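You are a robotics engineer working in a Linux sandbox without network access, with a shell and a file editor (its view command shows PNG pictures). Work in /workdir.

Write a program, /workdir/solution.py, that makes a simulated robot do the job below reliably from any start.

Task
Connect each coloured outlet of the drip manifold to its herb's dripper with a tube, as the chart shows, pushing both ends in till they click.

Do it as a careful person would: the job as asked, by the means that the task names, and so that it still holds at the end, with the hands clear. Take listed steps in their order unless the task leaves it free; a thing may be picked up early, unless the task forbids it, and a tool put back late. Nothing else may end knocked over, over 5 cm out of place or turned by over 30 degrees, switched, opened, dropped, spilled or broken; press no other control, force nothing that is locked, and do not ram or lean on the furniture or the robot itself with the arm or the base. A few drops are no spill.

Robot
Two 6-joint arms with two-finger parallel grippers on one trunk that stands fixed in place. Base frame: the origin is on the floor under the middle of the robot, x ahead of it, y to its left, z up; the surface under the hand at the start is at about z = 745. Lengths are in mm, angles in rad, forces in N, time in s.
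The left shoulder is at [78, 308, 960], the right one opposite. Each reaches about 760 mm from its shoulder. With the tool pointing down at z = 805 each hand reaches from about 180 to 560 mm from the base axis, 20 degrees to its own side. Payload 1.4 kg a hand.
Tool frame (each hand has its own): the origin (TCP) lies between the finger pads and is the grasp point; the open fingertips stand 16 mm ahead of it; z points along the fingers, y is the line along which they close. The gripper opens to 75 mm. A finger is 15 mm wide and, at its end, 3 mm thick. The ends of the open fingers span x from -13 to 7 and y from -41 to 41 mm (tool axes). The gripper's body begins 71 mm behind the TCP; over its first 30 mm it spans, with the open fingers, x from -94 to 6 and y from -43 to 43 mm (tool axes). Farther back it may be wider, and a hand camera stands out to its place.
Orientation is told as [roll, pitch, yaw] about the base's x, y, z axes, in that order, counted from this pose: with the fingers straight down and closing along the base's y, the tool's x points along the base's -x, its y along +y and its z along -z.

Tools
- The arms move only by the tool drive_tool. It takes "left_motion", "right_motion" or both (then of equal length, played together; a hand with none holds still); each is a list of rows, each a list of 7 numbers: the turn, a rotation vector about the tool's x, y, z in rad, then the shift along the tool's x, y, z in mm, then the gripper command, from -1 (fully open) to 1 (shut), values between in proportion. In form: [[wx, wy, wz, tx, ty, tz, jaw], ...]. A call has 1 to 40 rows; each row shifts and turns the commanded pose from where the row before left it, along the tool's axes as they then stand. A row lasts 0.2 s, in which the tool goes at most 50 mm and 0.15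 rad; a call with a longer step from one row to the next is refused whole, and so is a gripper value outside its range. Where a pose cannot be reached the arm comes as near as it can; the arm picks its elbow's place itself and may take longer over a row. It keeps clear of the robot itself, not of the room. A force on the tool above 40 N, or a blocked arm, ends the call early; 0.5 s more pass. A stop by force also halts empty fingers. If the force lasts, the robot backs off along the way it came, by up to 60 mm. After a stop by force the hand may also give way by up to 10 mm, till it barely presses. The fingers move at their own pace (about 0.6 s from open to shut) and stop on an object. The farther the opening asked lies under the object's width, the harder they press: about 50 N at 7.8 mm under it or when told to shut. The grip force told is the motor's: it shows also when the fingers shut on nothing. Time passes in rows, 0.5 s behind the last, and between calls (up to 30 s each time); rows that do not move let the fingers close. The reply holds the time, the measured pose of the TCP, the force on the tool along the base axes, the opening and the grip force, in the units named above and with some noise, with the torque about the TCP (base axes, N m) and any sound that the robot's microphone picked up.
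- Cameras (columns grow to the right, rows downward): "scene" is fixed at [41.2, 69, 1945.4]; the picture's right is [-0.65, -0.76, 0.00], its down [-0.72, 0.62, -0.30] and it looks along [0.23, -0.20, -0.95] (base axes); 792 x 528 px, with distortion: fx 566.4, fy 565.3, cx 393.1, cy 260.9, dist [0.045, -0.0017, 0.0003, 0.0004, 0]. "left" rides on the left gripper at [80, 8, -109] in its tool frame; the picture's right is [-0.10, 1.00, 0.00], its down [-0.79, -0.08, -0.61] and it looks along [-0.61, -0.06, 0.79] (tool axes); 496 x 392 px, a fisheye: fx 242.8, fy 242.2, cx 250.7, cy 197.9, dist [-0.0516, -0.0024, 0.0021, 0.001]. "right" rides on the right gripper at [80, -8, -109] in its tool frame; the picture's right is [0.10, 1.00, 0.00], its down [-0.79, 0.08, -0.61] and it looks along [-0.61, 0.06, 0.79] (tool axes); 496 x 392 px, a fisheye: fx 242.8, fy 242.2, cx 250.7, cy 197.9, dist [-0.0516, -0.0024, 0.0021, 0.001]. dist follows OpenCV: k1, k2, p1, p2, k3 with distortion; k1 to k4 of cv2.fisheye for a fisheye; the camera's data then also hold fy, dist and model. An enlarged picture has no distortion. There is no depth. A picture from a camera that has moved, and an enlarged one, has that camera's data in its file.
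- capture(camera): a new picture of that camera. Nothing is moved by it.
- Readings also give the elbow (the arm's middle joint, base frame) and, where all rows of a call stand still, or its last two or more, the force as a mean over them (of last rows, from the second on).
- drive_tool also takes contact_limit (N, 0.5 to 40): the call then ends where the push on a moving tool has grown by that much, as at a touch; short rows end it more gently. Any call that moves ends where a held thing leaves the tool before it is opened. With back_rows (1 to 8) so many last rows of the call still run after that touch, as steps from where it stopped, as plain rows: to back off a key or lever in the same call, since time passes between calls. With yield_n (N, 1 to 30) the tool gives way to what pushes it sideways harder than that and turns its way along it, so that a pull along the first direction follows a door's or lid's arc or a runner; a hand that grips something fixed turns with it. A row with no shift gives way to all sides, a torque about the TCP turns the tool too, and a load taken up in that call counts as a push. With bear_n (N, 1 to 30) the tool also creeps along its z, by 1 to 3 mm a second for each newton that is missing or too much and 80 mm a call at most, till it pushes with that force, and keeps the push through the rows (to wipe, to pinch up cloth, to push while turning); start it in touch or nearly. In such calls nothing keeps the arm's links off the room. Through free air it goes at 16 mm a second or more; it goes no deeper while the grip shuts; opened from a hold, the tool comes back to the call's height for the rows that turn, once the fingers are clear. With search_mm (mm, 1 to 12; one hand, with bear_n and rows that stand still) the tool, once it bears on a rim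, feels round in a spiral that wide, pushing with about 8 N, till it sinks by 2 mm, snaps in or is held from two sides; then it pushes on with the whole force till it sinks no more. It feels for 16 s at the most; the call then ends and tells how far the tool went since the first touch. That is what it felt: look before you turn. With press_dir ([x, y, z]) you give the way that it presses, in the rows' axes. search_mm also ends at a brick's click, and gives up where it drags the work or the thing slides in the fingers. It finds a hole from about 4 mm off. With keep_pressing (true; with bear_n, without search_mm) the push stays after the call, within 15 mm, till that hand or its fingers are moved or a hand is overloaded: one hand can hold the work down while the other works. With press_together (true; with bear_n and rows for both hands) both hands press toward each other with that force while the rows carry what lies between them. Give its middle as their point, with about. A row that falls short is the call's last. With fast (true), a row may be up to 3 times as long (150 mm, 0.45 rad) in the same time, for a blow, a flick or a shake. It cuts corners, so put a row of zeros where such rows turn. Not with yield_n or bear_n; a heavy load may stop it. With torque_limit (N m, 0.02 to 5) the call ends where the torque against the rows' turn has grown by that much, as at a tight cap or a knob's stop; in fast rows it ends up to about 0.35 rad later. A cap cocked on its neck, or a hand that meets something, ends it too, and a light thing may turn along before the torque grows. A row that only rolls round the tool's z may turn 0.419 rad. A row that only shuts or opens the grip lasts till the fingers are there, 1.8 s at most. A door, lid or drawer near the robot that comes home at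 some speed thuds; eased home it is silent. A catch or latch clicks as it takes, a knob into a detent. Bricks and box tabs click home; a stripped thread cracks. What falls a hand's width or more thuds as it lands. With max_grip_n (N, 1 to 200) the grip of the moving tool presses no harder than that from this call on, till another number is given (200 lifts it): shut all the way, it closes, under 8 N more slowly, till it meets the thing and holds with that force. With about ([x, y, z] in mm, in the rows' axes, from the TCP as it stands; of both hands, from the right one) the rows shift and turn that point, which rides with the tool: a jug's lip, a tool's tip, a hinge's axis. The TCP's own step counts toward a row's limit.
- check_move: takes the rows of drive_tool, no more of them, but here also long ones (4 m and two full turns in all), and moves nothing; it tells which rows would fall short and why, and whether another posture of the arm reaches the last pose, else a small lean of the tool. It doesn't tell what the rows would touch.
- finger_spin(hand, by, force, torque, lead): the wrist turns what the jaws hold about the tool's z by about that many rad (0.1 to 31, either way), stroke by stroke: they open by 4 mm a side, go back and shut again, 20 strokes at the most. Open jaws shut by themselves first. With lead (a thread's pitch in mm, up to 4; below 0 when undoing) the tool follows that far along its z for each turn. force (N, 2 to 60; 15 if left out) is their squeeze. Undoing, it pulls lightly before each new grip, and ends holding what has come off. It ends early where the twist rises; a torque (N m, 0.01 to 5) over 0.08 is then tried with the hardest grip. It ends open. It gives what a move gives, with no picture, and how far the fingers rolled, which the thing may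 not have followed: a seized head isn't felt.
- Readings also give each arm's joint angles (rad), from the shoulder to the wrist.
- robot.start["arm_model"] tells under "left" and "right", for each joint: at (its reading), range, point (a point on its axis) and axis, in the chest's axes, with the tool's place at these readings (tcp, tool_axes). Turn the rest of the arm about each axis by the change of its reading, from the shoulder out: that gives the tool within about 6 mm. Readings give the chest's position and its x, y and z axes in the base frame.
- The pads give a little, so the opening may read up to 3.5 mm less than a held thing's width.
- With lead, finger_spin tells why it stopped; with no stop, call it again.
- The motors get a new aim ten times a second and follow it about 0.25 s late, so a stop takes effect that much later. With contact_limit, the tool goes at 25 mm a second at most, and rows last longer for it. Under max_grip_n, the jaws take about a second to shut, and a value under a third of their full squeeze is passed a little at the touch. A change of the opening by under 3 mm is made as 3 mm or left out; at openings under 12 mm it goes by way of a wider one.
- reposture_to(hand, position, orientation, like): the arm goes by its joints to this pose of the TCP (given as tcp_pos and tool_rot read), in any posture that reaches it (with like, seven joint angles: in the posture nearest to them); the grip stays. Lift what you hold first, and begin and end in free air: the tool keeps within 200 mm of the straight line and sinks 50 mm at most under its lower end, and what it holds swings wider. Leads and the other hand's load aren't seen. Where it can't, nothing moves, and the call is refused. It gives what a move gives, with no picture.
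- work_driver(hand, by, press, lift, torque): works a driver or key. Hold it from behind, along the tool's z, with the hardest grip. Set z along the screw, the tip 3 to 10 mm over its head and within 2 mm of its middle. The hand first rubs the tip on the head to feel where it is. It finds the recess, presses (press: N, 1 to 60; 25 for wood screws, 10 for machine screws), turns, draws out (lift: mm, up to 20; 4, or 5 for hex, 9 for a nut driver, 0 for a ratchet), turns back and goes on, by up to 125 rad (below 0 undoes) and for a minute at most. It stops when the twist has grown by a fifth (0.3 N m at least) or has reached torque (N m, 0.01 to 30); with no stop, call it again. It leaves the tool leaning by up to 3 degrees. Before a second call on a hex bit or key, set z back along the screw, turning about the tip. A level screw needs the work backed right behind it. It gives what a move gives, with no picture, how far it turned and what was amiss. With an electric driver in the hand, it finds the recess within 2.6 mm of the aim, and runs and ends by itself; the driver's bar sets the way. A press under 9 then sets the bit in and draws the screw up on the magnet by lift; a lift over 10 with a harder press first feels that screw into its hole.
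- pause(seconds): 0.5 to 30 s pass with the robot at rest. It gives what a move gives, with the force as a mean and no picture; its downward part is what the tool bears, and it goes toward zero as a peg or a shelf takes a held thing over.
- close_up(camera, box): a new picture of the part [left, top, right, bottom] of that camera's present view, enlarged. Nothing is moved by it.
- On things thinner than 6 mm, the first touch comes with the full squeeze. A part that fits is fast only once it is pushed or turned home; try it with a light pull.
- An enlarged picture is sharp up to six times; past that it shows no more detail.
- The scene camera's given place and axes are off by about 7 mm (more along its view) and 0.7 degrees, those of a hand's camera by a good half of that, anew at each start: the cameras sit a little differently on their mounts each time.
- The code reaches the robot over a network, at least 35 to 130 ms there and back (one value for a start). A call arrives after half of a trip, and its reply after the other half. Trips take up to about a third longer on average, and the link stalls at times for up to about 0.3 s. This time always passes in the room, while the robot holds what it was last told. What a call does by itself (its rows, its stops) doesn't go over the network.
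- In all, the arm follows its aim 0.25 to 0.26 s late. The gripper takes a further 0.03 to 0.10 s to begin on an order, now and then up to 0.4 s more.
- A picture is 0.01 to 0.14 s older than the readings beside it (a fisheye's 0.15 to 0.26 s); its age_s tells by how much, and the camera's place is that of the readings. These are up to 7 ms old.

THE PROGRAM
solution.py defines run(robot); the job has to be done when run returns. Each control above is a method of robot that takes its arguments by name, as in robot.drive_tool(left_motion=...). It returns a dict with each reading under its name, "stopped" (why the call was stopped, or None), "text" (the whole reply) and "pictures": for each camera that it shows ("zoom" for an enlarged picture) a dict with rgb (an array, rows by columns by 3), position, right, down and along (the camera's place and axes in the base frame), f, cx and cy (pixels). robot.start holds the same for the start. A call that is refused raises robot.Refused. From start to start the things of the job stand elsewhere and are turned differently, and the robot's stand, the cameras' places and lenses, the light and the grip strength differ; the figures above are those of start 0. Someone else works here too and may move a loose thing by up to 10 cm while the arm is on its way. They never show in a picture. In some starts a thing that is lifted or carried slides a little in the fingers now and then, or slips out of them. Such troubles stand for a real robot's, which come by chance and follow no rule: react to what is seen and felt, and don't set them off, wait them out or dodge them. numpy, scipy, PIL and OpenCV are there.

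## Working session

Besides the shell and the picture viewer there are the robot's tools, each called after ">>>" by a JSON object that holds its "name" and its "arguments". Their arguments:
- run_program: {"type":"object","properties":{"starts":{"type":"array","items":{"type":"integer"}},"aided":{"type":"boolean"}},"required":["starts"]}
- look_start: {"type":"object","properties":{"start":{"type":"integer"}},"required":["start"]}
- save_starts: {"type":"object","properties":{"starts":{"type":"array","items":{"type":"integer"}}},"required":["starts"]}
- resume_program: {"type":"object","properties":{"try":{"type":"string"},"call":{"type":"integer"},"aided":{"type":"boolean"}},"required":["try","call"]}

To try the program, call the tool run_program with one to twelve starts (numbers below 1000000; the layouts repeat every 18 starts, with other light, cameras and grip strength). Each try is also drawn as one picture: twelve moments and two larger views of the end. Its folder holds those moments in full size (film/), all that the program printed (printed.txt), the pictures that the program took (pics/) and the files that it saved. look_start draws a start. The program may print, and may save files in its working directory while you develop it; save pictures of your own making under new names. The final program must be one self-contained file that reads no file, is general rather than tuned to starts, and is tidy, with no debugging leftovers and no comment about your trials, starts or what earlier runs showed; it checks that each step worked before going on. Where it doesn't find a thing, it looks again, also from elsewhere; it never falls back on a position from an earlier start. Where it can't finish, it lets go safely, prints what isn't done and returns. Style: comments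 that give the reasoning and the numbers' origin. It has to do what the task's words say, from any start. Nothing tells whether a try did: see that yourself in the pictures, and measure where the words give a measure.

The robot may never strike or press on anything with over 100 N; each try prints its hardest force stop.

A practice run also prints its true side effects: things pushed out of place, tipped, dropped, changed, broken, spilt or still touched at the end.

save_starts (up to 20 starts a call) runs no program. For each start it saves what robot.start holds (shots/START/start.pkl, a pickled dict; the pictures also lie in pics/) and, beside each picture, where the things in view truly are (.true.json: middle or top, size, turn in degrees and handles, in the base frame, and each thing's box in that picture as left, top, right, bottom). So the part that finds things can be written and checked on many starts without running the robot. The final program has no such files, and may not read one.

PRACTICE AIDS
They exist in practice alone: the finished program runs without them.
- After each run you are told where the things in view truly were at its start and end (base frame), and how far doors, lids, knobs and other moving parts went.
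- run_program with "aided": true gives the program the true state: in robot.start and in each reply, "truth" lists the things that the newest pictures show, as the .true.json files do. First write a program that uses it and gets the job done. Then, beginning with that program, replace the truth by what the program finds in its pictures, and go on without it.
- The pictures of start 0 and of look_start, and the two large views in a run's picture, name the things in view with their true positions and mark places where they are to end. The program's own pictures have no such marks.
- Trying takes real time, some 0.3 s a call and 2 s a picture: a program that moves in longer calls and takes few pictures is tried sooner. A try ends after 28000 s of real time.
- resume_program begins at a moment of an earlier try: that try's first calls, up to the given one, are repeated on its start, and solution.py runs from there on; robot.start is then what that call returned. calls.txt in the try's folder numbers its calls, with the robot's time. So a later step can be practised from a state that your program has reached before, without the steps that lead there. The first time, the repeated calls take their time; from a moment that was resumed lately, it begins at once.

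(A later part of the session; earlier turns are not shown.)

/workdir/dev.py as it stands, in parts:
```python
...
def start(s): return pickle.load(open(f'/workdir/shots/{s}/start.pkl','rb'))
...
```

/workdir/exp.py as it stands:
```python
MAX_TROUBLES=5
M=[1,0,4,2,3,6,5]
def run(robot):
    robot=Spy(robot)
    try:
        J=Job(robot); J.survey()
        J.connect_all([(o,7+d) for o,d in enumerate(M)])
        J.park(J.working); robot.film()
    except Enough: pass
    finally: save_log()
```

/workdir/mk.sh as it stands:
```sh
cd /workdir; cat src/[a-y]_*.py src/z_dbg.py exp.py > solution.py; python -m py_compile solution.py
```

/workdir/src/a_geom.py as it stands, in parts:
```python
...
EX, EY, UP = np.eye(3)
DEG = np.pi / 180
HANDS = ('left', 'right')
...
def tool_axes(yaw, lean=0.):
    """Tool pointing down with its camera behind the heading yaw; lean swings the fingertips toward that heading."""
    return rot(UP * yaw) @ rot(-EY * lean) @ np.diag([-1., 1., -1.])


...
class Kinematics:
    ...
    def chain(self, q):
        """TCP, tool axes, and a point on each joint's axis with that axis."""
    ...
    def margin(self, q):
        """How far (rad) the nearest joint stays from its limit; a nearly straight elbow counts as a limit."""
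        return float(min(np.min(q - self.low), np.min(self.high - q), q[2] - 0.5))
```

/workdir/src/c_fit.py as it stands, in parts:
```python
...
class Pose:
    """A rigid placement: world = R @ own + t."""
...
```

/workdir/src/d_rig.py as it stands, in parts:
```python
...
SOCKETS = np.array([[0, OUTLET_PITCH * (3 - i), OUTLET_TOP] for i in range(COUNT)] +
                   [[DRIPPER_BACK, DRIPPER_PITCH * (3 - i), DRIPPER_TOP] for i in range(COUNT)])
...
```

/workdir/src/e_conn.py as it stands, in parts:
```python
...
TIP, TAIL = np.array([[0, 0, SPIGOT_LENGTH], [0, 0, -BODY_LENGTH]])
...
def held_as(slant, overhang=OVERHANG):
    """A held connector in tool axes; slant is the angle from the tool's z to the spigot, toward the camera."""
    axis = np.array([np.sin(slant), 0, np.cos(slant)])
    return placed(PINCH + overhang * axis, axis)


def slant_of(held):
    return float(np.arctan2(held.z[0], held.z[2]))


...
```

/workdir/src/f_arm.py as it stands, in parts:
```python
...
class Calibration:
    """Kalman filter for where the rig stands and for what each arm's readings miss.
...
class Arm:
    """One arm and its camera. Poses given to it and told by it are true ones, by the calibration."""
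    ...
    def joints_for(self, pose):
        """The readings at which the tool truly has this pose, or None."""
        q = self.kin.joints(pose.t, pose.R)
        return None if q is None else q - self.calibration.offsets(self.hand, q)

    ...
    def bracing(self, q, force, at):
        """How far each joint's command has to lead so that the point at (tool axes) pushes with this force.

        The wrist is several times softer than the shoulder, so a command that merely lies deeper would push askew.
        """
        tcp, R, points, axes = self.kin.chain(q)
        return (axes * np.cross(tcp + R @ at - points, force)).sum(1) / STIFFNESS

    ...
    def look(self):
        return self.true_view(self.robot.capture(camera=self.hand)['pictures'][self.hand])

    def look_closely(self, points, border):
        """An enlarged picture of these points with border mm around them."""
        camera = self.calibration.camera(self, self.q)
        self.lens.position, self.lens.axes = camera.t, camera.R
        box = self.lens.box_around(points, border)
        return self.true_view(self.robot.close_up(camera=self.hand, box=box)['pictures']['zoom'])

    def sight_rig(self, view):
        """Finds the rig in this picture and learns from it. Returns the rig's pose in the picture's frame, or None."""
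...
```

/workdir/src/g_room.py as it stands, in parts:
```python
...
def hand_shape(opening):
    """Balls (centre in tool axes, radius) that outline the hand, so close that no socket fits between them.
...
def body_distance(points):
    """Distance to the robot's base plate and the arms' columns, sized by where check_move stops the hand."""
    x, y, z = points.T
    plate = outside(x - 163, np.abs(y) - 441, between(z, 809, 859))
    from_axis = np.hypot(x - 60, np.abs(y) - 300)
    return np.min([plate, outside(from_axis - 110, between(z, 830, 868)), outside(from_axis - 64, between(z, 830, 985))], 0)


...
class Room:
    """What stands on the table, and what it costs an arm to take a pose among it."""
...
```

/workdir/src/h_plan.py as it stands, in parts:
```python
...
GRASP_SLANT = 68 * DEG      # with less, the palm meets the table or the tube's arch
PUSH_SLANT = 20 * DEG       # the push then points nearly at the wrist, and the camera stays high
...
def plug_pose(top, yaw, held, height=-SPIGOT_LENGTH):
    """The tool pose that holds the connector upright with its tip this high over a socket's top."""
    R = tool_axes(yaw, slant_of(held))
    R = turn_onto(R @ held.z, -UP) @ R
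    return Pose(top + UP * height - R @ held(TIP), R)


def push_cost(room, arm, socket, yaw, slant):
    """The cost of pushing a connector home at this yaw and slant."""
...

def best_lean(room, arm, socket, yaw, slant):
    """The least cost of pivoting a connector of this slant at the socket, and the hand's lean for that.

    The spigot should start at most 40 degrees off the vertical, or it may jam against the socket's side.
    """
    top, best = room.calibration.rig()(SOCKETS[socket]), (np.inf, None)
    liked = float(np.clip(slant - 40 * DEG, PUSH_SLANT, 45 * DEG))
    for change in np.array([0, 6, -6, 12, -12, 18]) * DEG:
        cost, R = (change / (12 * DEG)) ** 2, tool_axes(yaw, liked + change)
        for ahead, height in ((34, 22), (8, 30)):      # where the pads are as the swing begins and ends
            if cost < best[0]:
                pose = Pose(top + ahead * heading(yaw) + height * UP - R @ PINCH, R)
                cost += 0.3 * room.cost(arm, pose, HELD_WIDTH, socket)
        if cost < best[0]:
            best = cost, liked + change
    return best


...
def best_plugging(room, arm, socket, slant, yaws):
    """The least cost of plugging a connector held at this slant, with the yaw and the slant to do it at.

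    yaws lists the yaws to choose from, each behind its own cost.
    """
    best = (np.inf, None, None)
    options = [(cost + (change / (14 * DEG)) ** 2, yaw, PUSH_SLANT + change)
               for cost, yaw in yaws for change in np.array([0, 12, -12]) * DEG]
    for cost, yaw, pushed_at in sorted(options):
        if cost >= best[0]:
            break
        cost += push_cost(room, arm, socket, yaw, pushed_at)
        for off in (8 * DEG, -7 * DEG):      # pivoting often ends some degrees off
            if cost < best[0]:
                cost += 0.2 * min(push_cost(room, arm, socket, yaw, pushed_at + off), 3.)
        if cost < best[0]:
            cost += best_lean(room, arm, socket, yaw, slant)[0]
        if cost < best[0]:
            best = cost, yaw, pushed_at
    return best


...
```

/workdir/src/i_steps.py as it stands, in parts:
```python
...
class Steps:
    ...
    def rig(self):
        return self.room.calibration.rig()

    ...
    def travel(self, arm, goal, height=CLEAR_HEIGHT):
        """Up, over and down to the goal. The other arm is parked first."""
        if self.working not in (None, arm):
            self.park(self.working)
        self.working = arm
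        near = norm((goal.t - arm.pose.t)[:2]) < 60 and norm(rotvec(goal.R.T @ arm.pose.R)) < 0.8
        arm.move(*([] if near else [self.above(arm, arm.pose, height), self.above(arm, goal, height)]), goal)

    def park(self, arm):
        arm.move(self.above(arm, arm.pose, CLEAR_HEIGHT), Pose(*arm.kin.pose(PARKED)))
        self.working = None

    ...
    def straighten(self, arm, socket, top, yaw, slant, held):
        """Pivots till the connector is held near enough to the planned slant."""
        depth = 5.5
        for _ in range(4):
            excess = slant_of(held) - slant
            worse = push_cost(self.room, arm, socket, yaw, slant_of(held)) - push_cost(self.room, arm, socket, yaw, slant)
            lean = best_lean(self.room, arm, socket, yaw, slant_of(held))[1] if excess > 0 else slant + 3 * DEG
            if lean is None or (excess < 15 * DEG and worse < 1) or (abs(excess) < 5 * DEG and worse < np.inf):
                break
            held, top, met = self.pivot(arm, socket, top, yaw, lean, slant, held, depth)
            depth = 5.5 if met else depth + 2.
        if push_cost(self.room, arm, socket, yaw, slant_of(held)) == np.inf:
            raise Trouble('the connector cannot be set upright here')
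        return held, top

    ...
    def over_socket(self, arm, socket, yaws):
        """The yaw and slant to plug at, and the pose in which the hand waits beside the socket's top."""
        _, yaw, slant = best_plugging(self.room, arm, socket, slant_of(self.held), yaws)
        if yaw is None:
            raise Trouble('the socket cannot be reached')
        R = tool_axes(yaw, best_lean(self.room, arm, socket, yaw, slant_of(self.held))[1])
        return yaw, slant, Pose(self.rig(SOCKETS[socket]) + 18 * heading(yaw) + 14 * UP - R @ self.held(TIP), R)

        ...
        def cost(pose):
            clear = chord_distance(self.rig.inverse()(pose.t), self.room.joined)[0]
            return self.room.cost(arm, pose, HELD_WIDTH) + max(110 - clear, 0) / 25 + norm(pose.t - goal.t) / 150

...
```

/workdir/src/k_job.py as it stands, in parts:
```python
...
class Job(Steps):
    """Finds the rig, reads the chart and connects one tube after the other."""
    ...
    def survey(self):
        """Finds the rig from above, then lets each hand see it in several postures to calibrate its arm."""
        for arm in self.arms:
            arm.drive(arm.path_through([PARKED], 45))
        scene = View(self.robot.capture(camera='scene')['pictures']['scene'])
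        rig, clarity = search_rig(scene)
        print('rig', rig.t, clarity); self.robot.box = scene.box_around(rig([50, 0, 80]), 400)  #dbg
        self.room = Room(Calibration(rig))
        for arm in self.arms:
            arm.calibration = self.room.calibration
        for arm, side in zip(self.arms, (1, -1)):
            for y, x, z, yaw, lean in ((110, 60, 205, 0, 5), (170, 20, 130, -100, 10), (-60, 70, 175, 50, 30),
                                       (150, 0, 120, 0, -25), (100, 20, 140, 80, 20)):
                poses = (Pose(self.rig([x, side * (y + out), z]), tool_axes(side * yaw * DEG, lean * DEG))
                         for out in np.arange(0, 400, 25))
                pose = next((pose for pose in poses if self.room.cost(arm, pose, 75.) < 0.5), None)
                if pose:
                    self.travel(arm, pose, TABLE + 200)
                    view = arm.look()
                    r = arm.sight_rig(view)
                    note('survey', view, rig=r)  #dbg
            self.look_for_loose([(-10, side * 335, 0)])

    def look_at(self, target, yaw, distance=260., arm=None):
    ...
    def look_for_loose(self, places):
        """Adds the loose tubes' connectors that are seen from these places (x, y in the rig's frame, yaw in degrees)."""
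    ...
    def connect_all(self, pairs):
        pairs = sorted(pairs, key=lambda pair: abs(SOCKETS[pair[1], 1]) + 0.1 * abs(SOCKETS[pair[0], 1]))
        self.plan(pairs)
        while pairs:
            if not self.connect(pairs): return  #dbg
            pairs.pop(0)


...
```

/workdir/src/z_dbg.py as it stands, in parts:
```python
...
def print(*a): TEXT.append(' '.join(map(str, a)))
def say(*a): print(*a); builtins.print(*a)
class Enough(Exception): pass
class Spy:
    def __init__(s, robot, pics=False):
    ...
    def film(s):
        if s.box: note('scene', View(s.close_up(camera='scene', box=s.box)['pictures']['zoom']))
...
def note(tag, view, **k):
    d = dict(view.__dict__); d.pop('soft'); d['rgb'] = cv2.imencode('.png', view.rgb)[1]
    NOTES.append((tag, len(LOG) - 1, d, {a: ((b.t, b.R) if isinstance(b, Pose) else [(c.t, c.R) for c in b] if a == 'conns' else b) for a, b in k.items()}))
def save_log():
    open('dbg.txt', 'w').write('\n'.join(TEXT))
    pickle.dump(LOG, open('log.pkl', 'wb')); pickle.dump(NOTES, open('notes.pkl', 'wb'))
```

View /workdir/v/a.png

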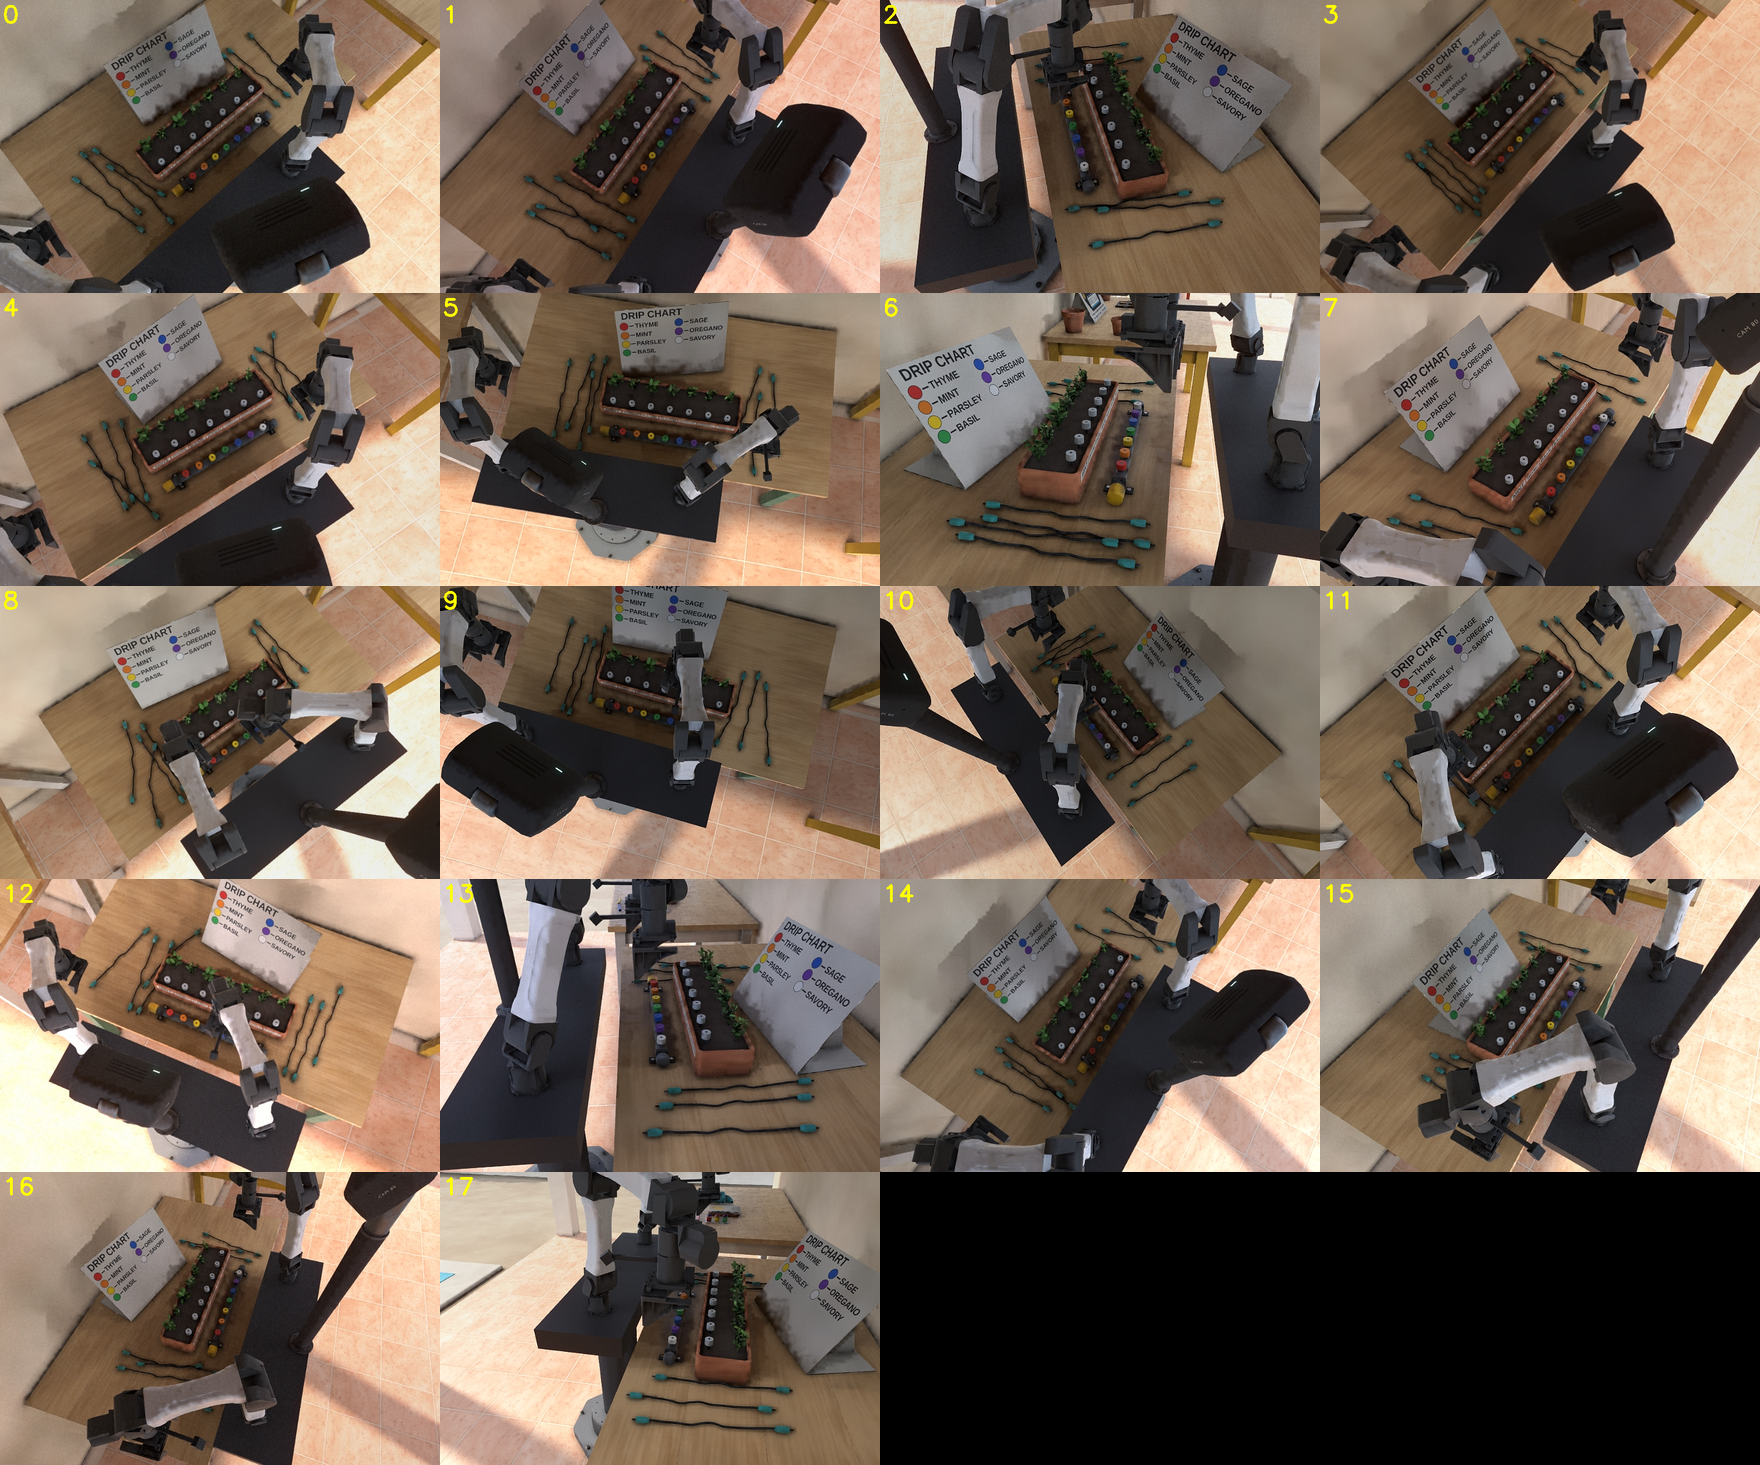

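```bash
cd /workdir && python - <<'E'
p='src/k_job.py'; s=open(p).read()
s=s.replace('''            self.look_for_loose([(-10, side * 335, 0)])
''','''            poses = (Pose(self.rig([50, side * (130 + out), 230]), tool_axes(0., 30 * DEG)) for out in np.arange(0, 400, 25))  #dbg
            self.travel(arm, next(pose for pose in poses if self.room.cost(arm, pose, 75.) < 0.5)); view = arm.look(); r = arm.sight_rig(view) or self.rig; note('read', view, rig=r)  #dbg
            note('chart', arm.look_closely(r([370, 0, 150]), 300), rig=r)  #dbg
            for y in (148, 0, -148): note('labels', arm.look_closely(r([[76, y - 74, 54], [76, y + 74, 54]]), 45), rig=r)  #dbg
            self.look_for_loose([(-10, side * 335, 0)])
''')
open(p,'w').write(s)
p='src/z_dbg.py'; s=open(p).read()
s=s.replace("def say(*a): print(*a); builtins.print(*a)","def say(*a):\n    print(*a)\n    if any(k in str(a[0]) for k in ('TROUBLE','AGAIN','RELAY','MOVE','recover','END','POP','READ')): builtins.print(*a)")
open(p,'w').write(s)
E
cat > exp_job.py <<'E'
MAX_TROUBLES=6
M=[1,0,4,2,3,6,5]
def run(robot):
    robot=Spy(robot); J=None
    try:
        J=Job(robot); J.survey()
        J.connect_all([(o,7+d) for o,d in enumerate(M)])
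        J.park(J.working); robot.film()
    except Enough: pass
    finally: say('END', J.room and len(J.room.filled), 'cpu', round(_time.process_time())); save_log()
E
cp exp_job.py exp.py; sh mk.sh; python t13.py 0 14 11 7 13
```

```text
0 (284, -194)
   4: 2.1 (4.2) r O az -95 yaw -85 [0.2] -> r g0.7 yaw -82 [0.2] need 173
   3: 5.6 (inf) r D az 140 yaw 130 [0.2] -> r g2.1 yaw 95 [0.7] need 164
   2: 4.4 (inf) r D az -110 yaw -100 [0.8] -> r g0.1 yaw 19 [1.6] need 208
   0: 0.4 (1.7) r D az 110 yaw 110 [0.0] -> l g0.0 yaw -91 [0.4] need 180
   6: 0.8 (inf) r D az -110 yaw -110 [0.3] -> r g0.2 yaw 81 [0.2] need 166
   1: 2.5 (5.6) r D az 100 yaw 100 [0.0] -> r g1.1 yaw 6 [1.2] need 153
   5: 1.4 (inf) r D az -120 yaw -120 [0.0] -> r g0.2 yaw 24 [1.1] need 196  t=11
14 (230, -172)
   4: 8.8 (inf) l O az -90 yaw -90 [1.2] -> r g1.4 yaw -72 [0.3] need 187
   3: 6.5 (inf) r D az 110 yaw 110 [0.0] -> l g1.1 yaw 25 [2.1] need 106
   2: 5.9 (inf) r D az -110 yaw -90 [1.2] -> r g0.2 yaw 19 [2.7] need 208
   0: 2.0 (2.9) r D az 105 yaw 105 [0.1] -> l g0.0 yaw -31 [1.9] need 100
   6: none
   1: 4.3 (8.3) r D az 85 yaw 85 [0.1] -> r g2.1 yaw -4 [1.5] need 166
   5: none  t=9
11 (242, -104)
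   4: 3.3 (inf) l O az -85 yaw -95 [0.3] -> r g0.3 yaw 128 [0.3] need 187
   3: 7.4 (13.9) r D az 110 yaw 110 [0.0] -> l g1.1 yaw -95 [4.1] need 257
   2: 5.8 (6.8) l D az -110 yaw -100 [1.7] -> r g0.1 yaw 19 [2.5] need 208
   0: 0.8 (2.0) r D az 110 yaw 110 [0.0] -> l g0.0 yaw -1 [0.8] need 90
   6: 6.3 (inf) l O az -80 yaw -80 [3.1] -> r g1.5 yaw 101 [0.4] need 193
   1: 2.1 (4.5) r D az 100 yaw 100 [0.0] -> l g0.0 yaw -24 [2.1] need 196
   5: 2.7 (inf) r D az -105 yaw -105 [0.1] -> r g0.4 yaw -6 [2.2] need 153  t=11
7 (280, -248)
   4: 2.6 (inf) r O az -100 yaw -100 [0.2] -> r g0.9 yaw -82 [0.2] need 173
   3: 6.6 (inf) r D az 105 yaw 105 [0.0] -> r g0.9 yaw 95 [0.9] need 164
   2: 4.5 (inf) r D az -110 yaw -100 [0.3] -> r g0.5 yaw -41 [2.0] need 139
   0: 0.2 (2.6) r D az 110 yaw 110 [0.0] -> l g0.0 yaw -71 [0.2] need 152
   6: 0.5 (inf) r D az -115 yaw -115 [0.0] -> r g0.3 yaw 71 [0.2] need 152
   1: 1.6 (5.2) r D az 100 yaw 100 [0.0] -> r g1.0 yaw -4 [0.4] need 166
   5: 1.2 (inf) r D az -125 yaw -125 [0.0] -> r g0.2 yaw 14 [0.9] need 181  t=10
13 (329, 98)
   4: 1.9 (3.2) l O az -95 yaw -95 [0.0] -> r g0.0 yaw 98 [1.9] need 227
   3: 4.0 (6.3) r O az 105 yaw 95 [0.7] -> l g0.0 yaw -115 [0.0] need 124
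   2: 3.4 (4.7) l D az -115 yaw -115 [0.0] -> r g0.1 yaw 39 [1.8] need 238
   0: 1.4 (inf) l D az 100 yaw 100 [1.1] -> l g0.1 yaw -61 [0.1] need 139
   6: 0.2 (0.5) l O az -85 yaw -85 [0.0] -> r g0.0 yaw 131 [0.2] need 152
   1: 0.7 (inf) l D az 100 yaw 100 [0.0] -> l g0.2 yaw 56 [0.4] need 125
   5: 1.9 (3.0) r D az -85 yaw -85 [1.3] -> r g0.1 yaw -56 [0.6] need 125  t=10
```

```bash
cd /workdir && cat > t26.py <<'E'
exec(open('/workdir/dev.py').read())
class R: pass
r=R(); r.start=start(14); arms=[Arm(r,h) for h in HANDS]; cal=Calibration(Pose([230,-172,745])); room=Room(cal)
for a in arms: a.calibration=cal
def clear(arm,q):
    if q is None: return -99
    c,rad=hand_shape(75.); tcp,R,j,_=arm.kin.chain(q); return (body_distance(np.vstack([c@R.T+tcp,j[3]]))-np.r_[np.maximum(rad,0),40]).min()
a=arms[1]
for sock in (6,5):
  print(sock)
  for yaw in range(-180,180,15):
    out=f'{yaw:5d}'
    for s in (-4,8,20,32):
        held=held_as(s*DEG); pose=plug_pose(cal.rig()(SOCKETS[sock]),yaw*DEG,held); q=a.joints_for(pose)
        if q is None: out+='    --   '; continue
        qb=q+a.bracing(q,-UP*25,held(TIP)); qc=q+a.bracing(q,-UP*36,held(TIP))
        out+=f' | m{a.kin.margin(q):5.2f} {a.kin.margin(qc):5.2f} c{clear(a,q):3.0f} {clear(a,qb):3.0f} {clear(a,qc):3.0f} {push_cost(room,a,sock,yaw*DEG,s*DEG):4.1f}'
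    print(out, f'lean {best_lean(room,a,sock,yaw*DEG,GRASP_SLANT)[0]:.1f}')
E
python t26.py
```

```text
6
 -180 | m-0.75 -0.75 c -8 -41 -53  inf | m-0.83 -0.83 c  4 -16 -23  inf | m-0.89 -0.89 c 22   7   2  inf | m-0.93 -0.93 c 38  34  39  inf lean inf
 -165 | m-0.39 -0.39 c-13 -40 -54  inf | m-0.54 -0.54 c -1 -18 -30  inf | m-0.66 -0.66 c 10  -3  -6  inf | m-0.76 -0.76 c 24  20  21  inf lean inf
 -150 | m-0.05 -0.06 c-16 -36 -39  inf | m-0.25 -0.25 c -7 -21 -31  inf | m-0.43 -0.43 c  2  -8 -13  inf | m-0.58 -0.58 c 13   9   5  inf lean inf
 -135 | m 0.25  0.22 c-13 -24 -24  inf | m 0.02  0.02 c -7 -23 -24  inf | m-0.18 -0.18 c -0 -13 -19  inf | m-0.38 -0.38 c  6   2  -2  inf lean inf
 -120 | m 0.37  0.29 c -9 -24 -23  inf | m 0.30  0.30 c -3 -23 -24  inf | m 0.07  0.07 c  2 -16 -20  inf | m-0.15 -0.15 c  5  -4  -8  inf lean inf
 -105 | m 0.43  0.35 c -4 -25 -22  inf | m 0.41  0.32 c  2 -21 -25  inf | m 0.34  0.34 c  4 -19 -23  inf | m 0.10  0.10 c  4 -10 -16  inf lean 0.7
  -90 | m 0.48  0.41 c  5 -11 -19  inf | m 0.42  0.33 c  2 -18 -25  inf | m 0.39  0.30 c -0 -19 -23  inf | m 0.38  0.32 c -4 -19 -24  inf lean 1.3
  -75 | m 0.53  0.46 c  8  -3  -9  inf | m 0.43  0.34 c  5 -17 -22  inf | m 0.35  0.25 c -0 -24 -25  inf | m 0.31  0.21 c -7 -22 -25  inf lean 0.5
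  -60 | m 0.57  0.50 c 12   5   2  0.5 | m 0.43  0.35 c  7 -12 -19  inf | m 0.31  0.21 c  1 -24 -23  inf | m 0.22  0.11 c -7 -25 -25  inf lean 0.1
  -45 | m 0.60  0.53 c 21  18  18  0.0 | m 0.44  0.35 c 14 -10 -18  inf | m 0.29  0.18 c  7 -21 -21  inf | m 0.15  0.02 c-11 -24 -36  inf lean 0.2
  -30 | m 0.61  0.56 c 19  19  19  0.0 | m 0.44  0.35 c -3 -19 -26  inf | m 0.27  0.16 c-19 -45 -48  inf | m 0.10 -0.04 c-28 -44 -51  inf lean inf
  -15 | m 0.62  0.56 c 13  14  15  0.0 | m 0.44  0.36 c-14 -30 -38  inf | m 0.26  0.15 c-36 -74 -75  inf | m 0.08 -0.06 c-52 -54 -56  inf lean inf
    0 | m 0.62  0.56 c 17  17  17  0.0 | m 0.44  0.36 c -7 -23 -30  inf | m 0.26  0.15 c-25 -53 -56  inf | m 0.09 -0.05 c-36 -50 -54  inf lean inf
   15 | m 0.60  0.54 c 28  27  27  0.0 | m 0.44  0.35 c 12  -2  -8  inf | m 0.28  0.17 c  3 -20 -25  inf | m 0.13  0.01 c-11 -24 -36  inf lean 0.4
   30 | m 0.57  0.51 c 26  26  27  0.0 | m 0.43  0.35 c 14  -7 -13  inf | m 0.31  0.20 c  3 -19 -19  inf | m 0.20  0.09 c -6 -24 -28  inf lean 0.1
   45 | m 0.54  0.47 c 14   8   7  0.2 | m 0.43  0.34 c  5 -17 -17  inf | m 0.34  0.24 c -0 -21 -21  inf | m 0.29  0.19 c -7 -23 -25  inf lean 0.3
   60 | m 0.49  0.42 c  6  -7 -12  inf | m 0.42  0.33 c  2 -17 -20  inf | m 0.38  0.29 c -0 -21 -22  inf | m 0.38  0.29 c -7 -22 -24  inf lean 1.2
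   75 | m 0.44  0.36 c  4 -15 -19  inf | m 0.42  0.33 c  4 -18 -22  inf | m 0.40  0.34 c  2 -19 -22  inf | m 0.16  0.16 c  0 -20 -22  inf lean 0.6
   90 | m 0.38  0.30 c -0 -17 -23  inf | m 0.36  0.32 c -1 -19 -24  inf | m 0.13  0.13 c  3 -15 -21  inf | m-0.10 -0.10 c  3  -6 -10  inf lean inf
  105 | m 0.31  0.24 c-13 -24 -24  inf | m 0.09  0.09 c -7 -21 -24  inf | m-0.13 -0.13 c  0 -14 -18  inf | m-0.33 -0.33 c  6   0  -3  inf lean inf
  120 | m 0.02  0.02 c-16 -29 -35  inf | m-0.19 -0.19 c -7 -22 -27  inf | m-0.37 -0.37 c  2 -11 -15  inf | m-0.53 -0.53 c 11   7   4  inf lean inf
  135 | m-0.31 -0.31 c-13 -36 -49  inf | m-0.47 -0.47 c -4 -22 -33  inf | m-0.61 -0.61 c  6  -6 -10  inf | m-0.72 -0.72 c 15  13  10  inf lean inf
  150 | m-0.66 -0.66 c-10 -40 -52  inf | m-0.76 -0.76 c  2 -23 -24  inf | m-0.83 -0.83 c 11   0  -4  inf | m-0.89 -0.89 c 22  21  17  inf lean inf
  165 | m-1.04 -1.04 c -4 -38 -51  inf | m-1.05 -1.05 c  6 -17 -22  inf | m-1.06 -1.06 c 20   6   2  inf | m-1.06 -1.06 c 32  30  29  inf lean inf
5
 -180 | m-0.95 -0.95 c -6 -43 -56  inf | m-0.98 -0.98 c  8 -11 -22  inf | m-1.00 -1.00 c 26  12   6  inf | m-1.02 -1.02 c 42  40  44  inf lean inf
 -165 | m-0.83 -0.84 c -8 -42 -53  inf | m-0.90 -0.90 c  5 -17 -23  inf | m-0.94 -0.94 c 20   7   2  inf | m-0.97 -0.97 c 32  31  30  inf lean inf
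 -150 | m-0.46 -0.47 c-13 -47 -59  inf | m-0.61 -0.61 c -2 -22 -29  inf | m-0.72 -0.72 c  9  -3  -5  inf | m-0.80 -0.80 c 22  20  18  inf lean inf
 -135 | m-0.12 -0.12 c-18 -36 -39  inf | m-0.32 -0.32 c -7 -25 -37  inf | m-0.49 -0.49 c  1  -9 -13  inf | m-0.62 -0.62 c 11   9   5  inf lean inf
 -120 | m 0.18  0.18 c-18 -24 -30  inf | m-0.04 -0.04 c -9 -23 -24  inf | m-0.25 -0.25 c -4 -15 -19  inf | m-0.43 -0.43 c  4   1  -2  inf lean inf
 -105 | m 0.35  0.26 c-10 -24 -24  inf | m 0.24  0.23 c -7 -21 -24  inf | m 0.01  0.01 c -2 -19 -19  inf | m-0.22 -0.22 c  1  -5  -9  inf lean inf
  -90 | m 0.40  0.32 c -1 -16 -23  inf | m 0.40  0.31 c -1 -18 -25  inf | m 0.27  0.27 c -0 -19 -22  inf | m 0.03  0.03 c  1 -11 -16  inf lean inf
  -75 | m 0.45  0.38 c  0 -15 -15  inf | m 0.41  0.32 c -1 -18 -23  inf | m 0.39  0.30 c -2 -21 -23  inf | m 0.30  0.30 c -5 -23 -23  inf lean inf
  -60 | m 0.50  0.43 c  6  -3  -6  inf | m 0.41  0.32 c  0 -18 -20  inf | m 0.35  0.25 c -4 -21 -24  inf | m 0.32  0.22 c -8 -22 -25  inf lean 1.3
  -45 | m 0.54  0.48 c 16  14  14  0.0 | m 0.42  0.33 c  6 -15 -18  inf | m 0.31  0.21 c -0 -20 -23  inf | m 0.23  0.12 c -7 -24 -24  inf lean 0.3
  -30 | m 0.57  0.51 c 30  30  27  0.0 | m 0.42  0.34 c 18  -3 -12  inf | m 0.28  0.17 c  6 -19 -20  inf | m 0.15  0.03 c-11 -23 -38  inf lean 0.2
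  -15 | m 0.60  0.54 c 18  18  17  0.0 | m 0.43  0.34 c -3 -17 -24  inf | m 0.26  0.15 c-16 -39 -41  inf | m 0.10 -0.04 c-22 -38 -47  inf lean inf
    0 | m 0.61  0.55 c 10  11  11  0.2 | m 0.43  0.34 c-16 -33 -40  inf | m 0.25  0.14 c-38 -71 -68  inf | m 0.07 -0.07 c-53 -54 -56  inf lean inf
   15 | m 0.60  0.55 c 11  12  12  0.1 | m 0.43  0.34 c-14 -30 -37  inf | m 0.25  0.14 c-33 -62 -61  inf | m 0.08 -0.06 c-46 -53 -56  inf lean inf
   30 | m 0.59  0.53 c 21  21  20  0.0 | m 0.42  0.34 c  3 -11 -17  inf | m 0.26  0.15 c -7 -29 -33  inf | m 0.11 -0.02 c-12 -30 -41  inf lean inf
   45 | m 0.57  0.50 c 21  17  16  0.0 | m 0.42  0.34 c 14 -10 -18  inf | m 0.29  0.18 c  2 -20 -20  inf | m 0.17  0.05 c-11 -23 -35  inf lean 0.2
   60 | m 0.53  0.47 c 12   3   0  inf | m 0.42  0.33 c  5 -17 -20  inf | m 0.32  0.22 c -1 -23 -24  inf | m 0.25  0.15 c -7 -23 -24  inf lean 0.5
   75 | m 0.49  0.42 c  4  -8 -11  inf | m 0.41  0.32 c -1 -18 -23  inf | m 0.36  0.26 c -4 -21 -24  inf | m 0.34  0.26 c -7 -22 -25  inf lean inf
   90 | m 0.44  0.36 c  0 -15 -20  inf | m 0.40  0.31 c -1 -18 -25  inf | m 0.40  0.31 c -0 -19 -23  inf | m 0.22  0.22 c -2 -17 -21  inf lean inf
  105 | m 0.38  0.30 c -4 -24 -23  inf | m 0.40  0.31 c -2 -21 -24  inf | m 0.19  0.19 c -0 -18 -22  inf | m-0.05 -0.05 c  2  -8 -15  inf lean inf
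  120 | m 0.33  0.24 c-13 -24 -24  inf | m 0.16  0.16 c -7 -23 -24  inf | m-0.07 -0.07 c -3 -19 -18  inf | m-0.28 -0.28 c  1  -3  -7  inf lean inf
  135 | m 0.10  0.10 c-18 -25 -35  inf | m-0.12 -0.12 c-10 -23 -24  inf | m-0.32 -0.32 c -3 -13 -19  inf | m-0.49 -0.49 c  5   2   0  inf lean inf
  150 | m-0.22 -0.22 c-18 -36 -43  inf | m-0.40 -0.40 c -7 -26 -38  inf | m-0.55 -0.55 c  2  -7 -12  inf | m-0.68 -0.68 c 14  12   9  inf lean inf
  165 | m-0.57 -0.57 c-12 -47 -55  inf | m-0.69 -0.69 c -1 -18 -24  inf | m-0.78 -0.78 c 13   2  -5  inf | m-0.85 -0.85 c 27  24  27  inf lean inf
```

```bash
cd /workdir && python - <<'E'
p='src/h_plan.py'; s=open(p).read()
s=s.replace("for change in np.array([0, 12, -12]) * DEG]","for change in np.array([0, 12, -12, -19, -25]) * DEG]")
s=s.replace("options = [(cost + (change / (14 * DEG)) ** 2, yaw, PUSH_SLANT + change)","options = [(cost + (change / (16 * DEG)) ** 2, yaw, PUSH_SLANT + change)")
s=s.replace('''def best_lean(room, arm, socket, yaw, slant):
    """The least cost of pivoting a connector of this slant at the socket, and the hand's lean for that.
''','''def best_lean(room, arm, socket, yaw, slant, wanted):
    """The least cost of pivoting a connector at the socket from one slant to the wanted one, and the hand's lean.
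''')
s=s.replace("np.clip(slant - 40 * DEG, PUSH_SLANT, 45 * DEG)","np.clip(slant - 40 * DEG, min(wanted + 8 * DEG, PUSH_SLANT), 45 * DEG)")
s=s.replace("best_lean(room, arm, socket, yaw, slant)[0]","best_lean(room, arm, socket, yaw, slant, pushed_at)[0]")
open(p,'w').write(s)
p='src/i_steps.py'; s=open(p).read()
s=s.replace("best_lean(self.room, arm, socket, yaw, slant_of(held))[1]","best_lean(self.room, arm, socket, yaw, slant_of(held), slant)[1]")
s=s.replace("best_lean(self.room, arm, socket, yaw, slant_of(self.held))[1]","best_lean(self.room, arm, socket, yaw, slant_of(self.held), slant)[1]")
open(p,'w').write(s)
E
grep -n best_lean src/*; sh mk.sh; python t13.py 14 11 5 17
```

```text
src/h_plan.py:119:def best_lean(room, arm, socket, yaw, slant, wanted):
src/h_plan.py:163:            cost += best_lean(room, arm, socket, yaw, slant, pushed_at)[0]
src/i_steps.py:231:            lean = best_lean(self.room, arm, socket, yaw, slant_of(held), slant)[1] if excess > 0 else slant + 3 * DEG
src/i_steps.py:311:        R = tool_axes(yaw, best_lean(self.room, arm, socket, yaw, slant_of(self.held), slant)[1])
14 (230, -172)
   4: 8.8 (inf) l O az -90 yaw -90 [1.2] -> r g1.4 yaw -72 [0.3] need 187
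   3: 6.5 (inf) r D az 110 yaw 110 [0.0] -> l g1.1 yaw 25 [2.1] need 106
   2: 5.7 (inf) r D az -110 yaw -90 [1.2] -> r g0.2 yaw 19 [2.5] need 208
   0: 1.8 (2.8) r D az 105 yaw 105 [0.1] -> l g0.0 yaw -31 [1.7] need 100
   6: 3.3 (inf) r D az -105 yaw -105 [0.7] -> r g0.4 yaw 21 [2.2] need 90
   1: 4.1 (7.8) r D az 85 yaw 85 [0.1] -> r g2.1 yaw -4 [1.3] need 166
   5: 4.7 (inf) r D az -125 yaw -115 [0.2] -> r g0.3 yaw 34 [4.2] need 211  t=12
11 (242, -104)
   4: 3.3 (7.8) l O az -85 yaw -95 [0.3] -> r g0.3 yaw 128 [0.3] need 187
   3: 7.4 (13.4) r D az 110 yaw 110 [0.0] -> l g1.1 yaw -95 [4.1] need 257
   2: 5.5 (6.5) l D az -110 yaw -100 [1.5] -> r g0.1 yaw 19 [2.3] need 208
   0: 0.7 (1.8) r D az 110 yaw 110 [0.0] -> l g0.0 yaw -1 [0.6] need 90
   6: 3.4 (6.1) r D az -95 yaw -95 [0.9] -> r g0.3 yaw -39 [2.2] need 139
   1: 1.9 (4.2) r D az 100 yaw 100 [0.0] -> l g0.0 yaw -24 [1.9] need 196
   5: 2.5 (inf) r D az -105 yaw -105 [0.1] -> r g0.4 yaw -6 [2.0] need 153  t=13
5 (268, -190)
   4: 5.3 (5.3) l O az -95 yaw -85 [1.1] -> r g0.7 yaw -72 [0.3] need 187
   3: 6.7 (inf) r D az 110 yaw 110 [0.0] -> l g1.1 yaw -75 [3.0] need 234
   2: 4.7 (inf) r D az -115 yaw -95 [0.8] -> r g0.6 yaw 19 [1.8] need 208
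   0: 0.8 (2.0) r D az 110 yaw 110 [0.0] -> l g0.0 yaw -61 [0.8] need 139
   6: 1.8 (inf) r D az -110 yaw -110 [0.4] -> r g0.3 yaw 21 [1.2] need 90
   1: 2.8 (6.0) r D az 95 yaw 95 [0.0] -> r g1.2 yaw 6 [1.2] need 153
   5: 1.9 (inf) r D az -120 yaw -120 [0.0] -> r g0.3 yaw 24 [1.5] need 196  t=13
17 (274, -154)
   4: 2.3 (2.3) l O az -90 yaw -90 [0.6] -> r g0.6 yaw -72 [0.3] need 187
   3: 6.2 (inf) r D az 110 yaw 110 [0.0] -> l g1.1 yaw 35 [1.9] need 108
   2: 4.8 (inf) r D az -110 yaw -90 [1.2] -> r g0.1 yaw 19 [1.8] need 208
   0: 0.7 (1.8) r D az 110 yaw 110 [0.0] -> l g0.0 yaw -41 [0.7] need 112
   6: 1.7 (inf) r D az -105 yaw -105 [0.8] -> r g0.2 yaw 91 [0.6] need 180
   1: 2.9 (5.9) r D az 90 yaw 90 [0.0] -> l g0.0 yaw -44 [2.9] need 226
   5: 2.0 (inf) r D az -110 yaw -110 [0.0] -> r g0.3 yaw 24 [1.6] need 196  t=14
```

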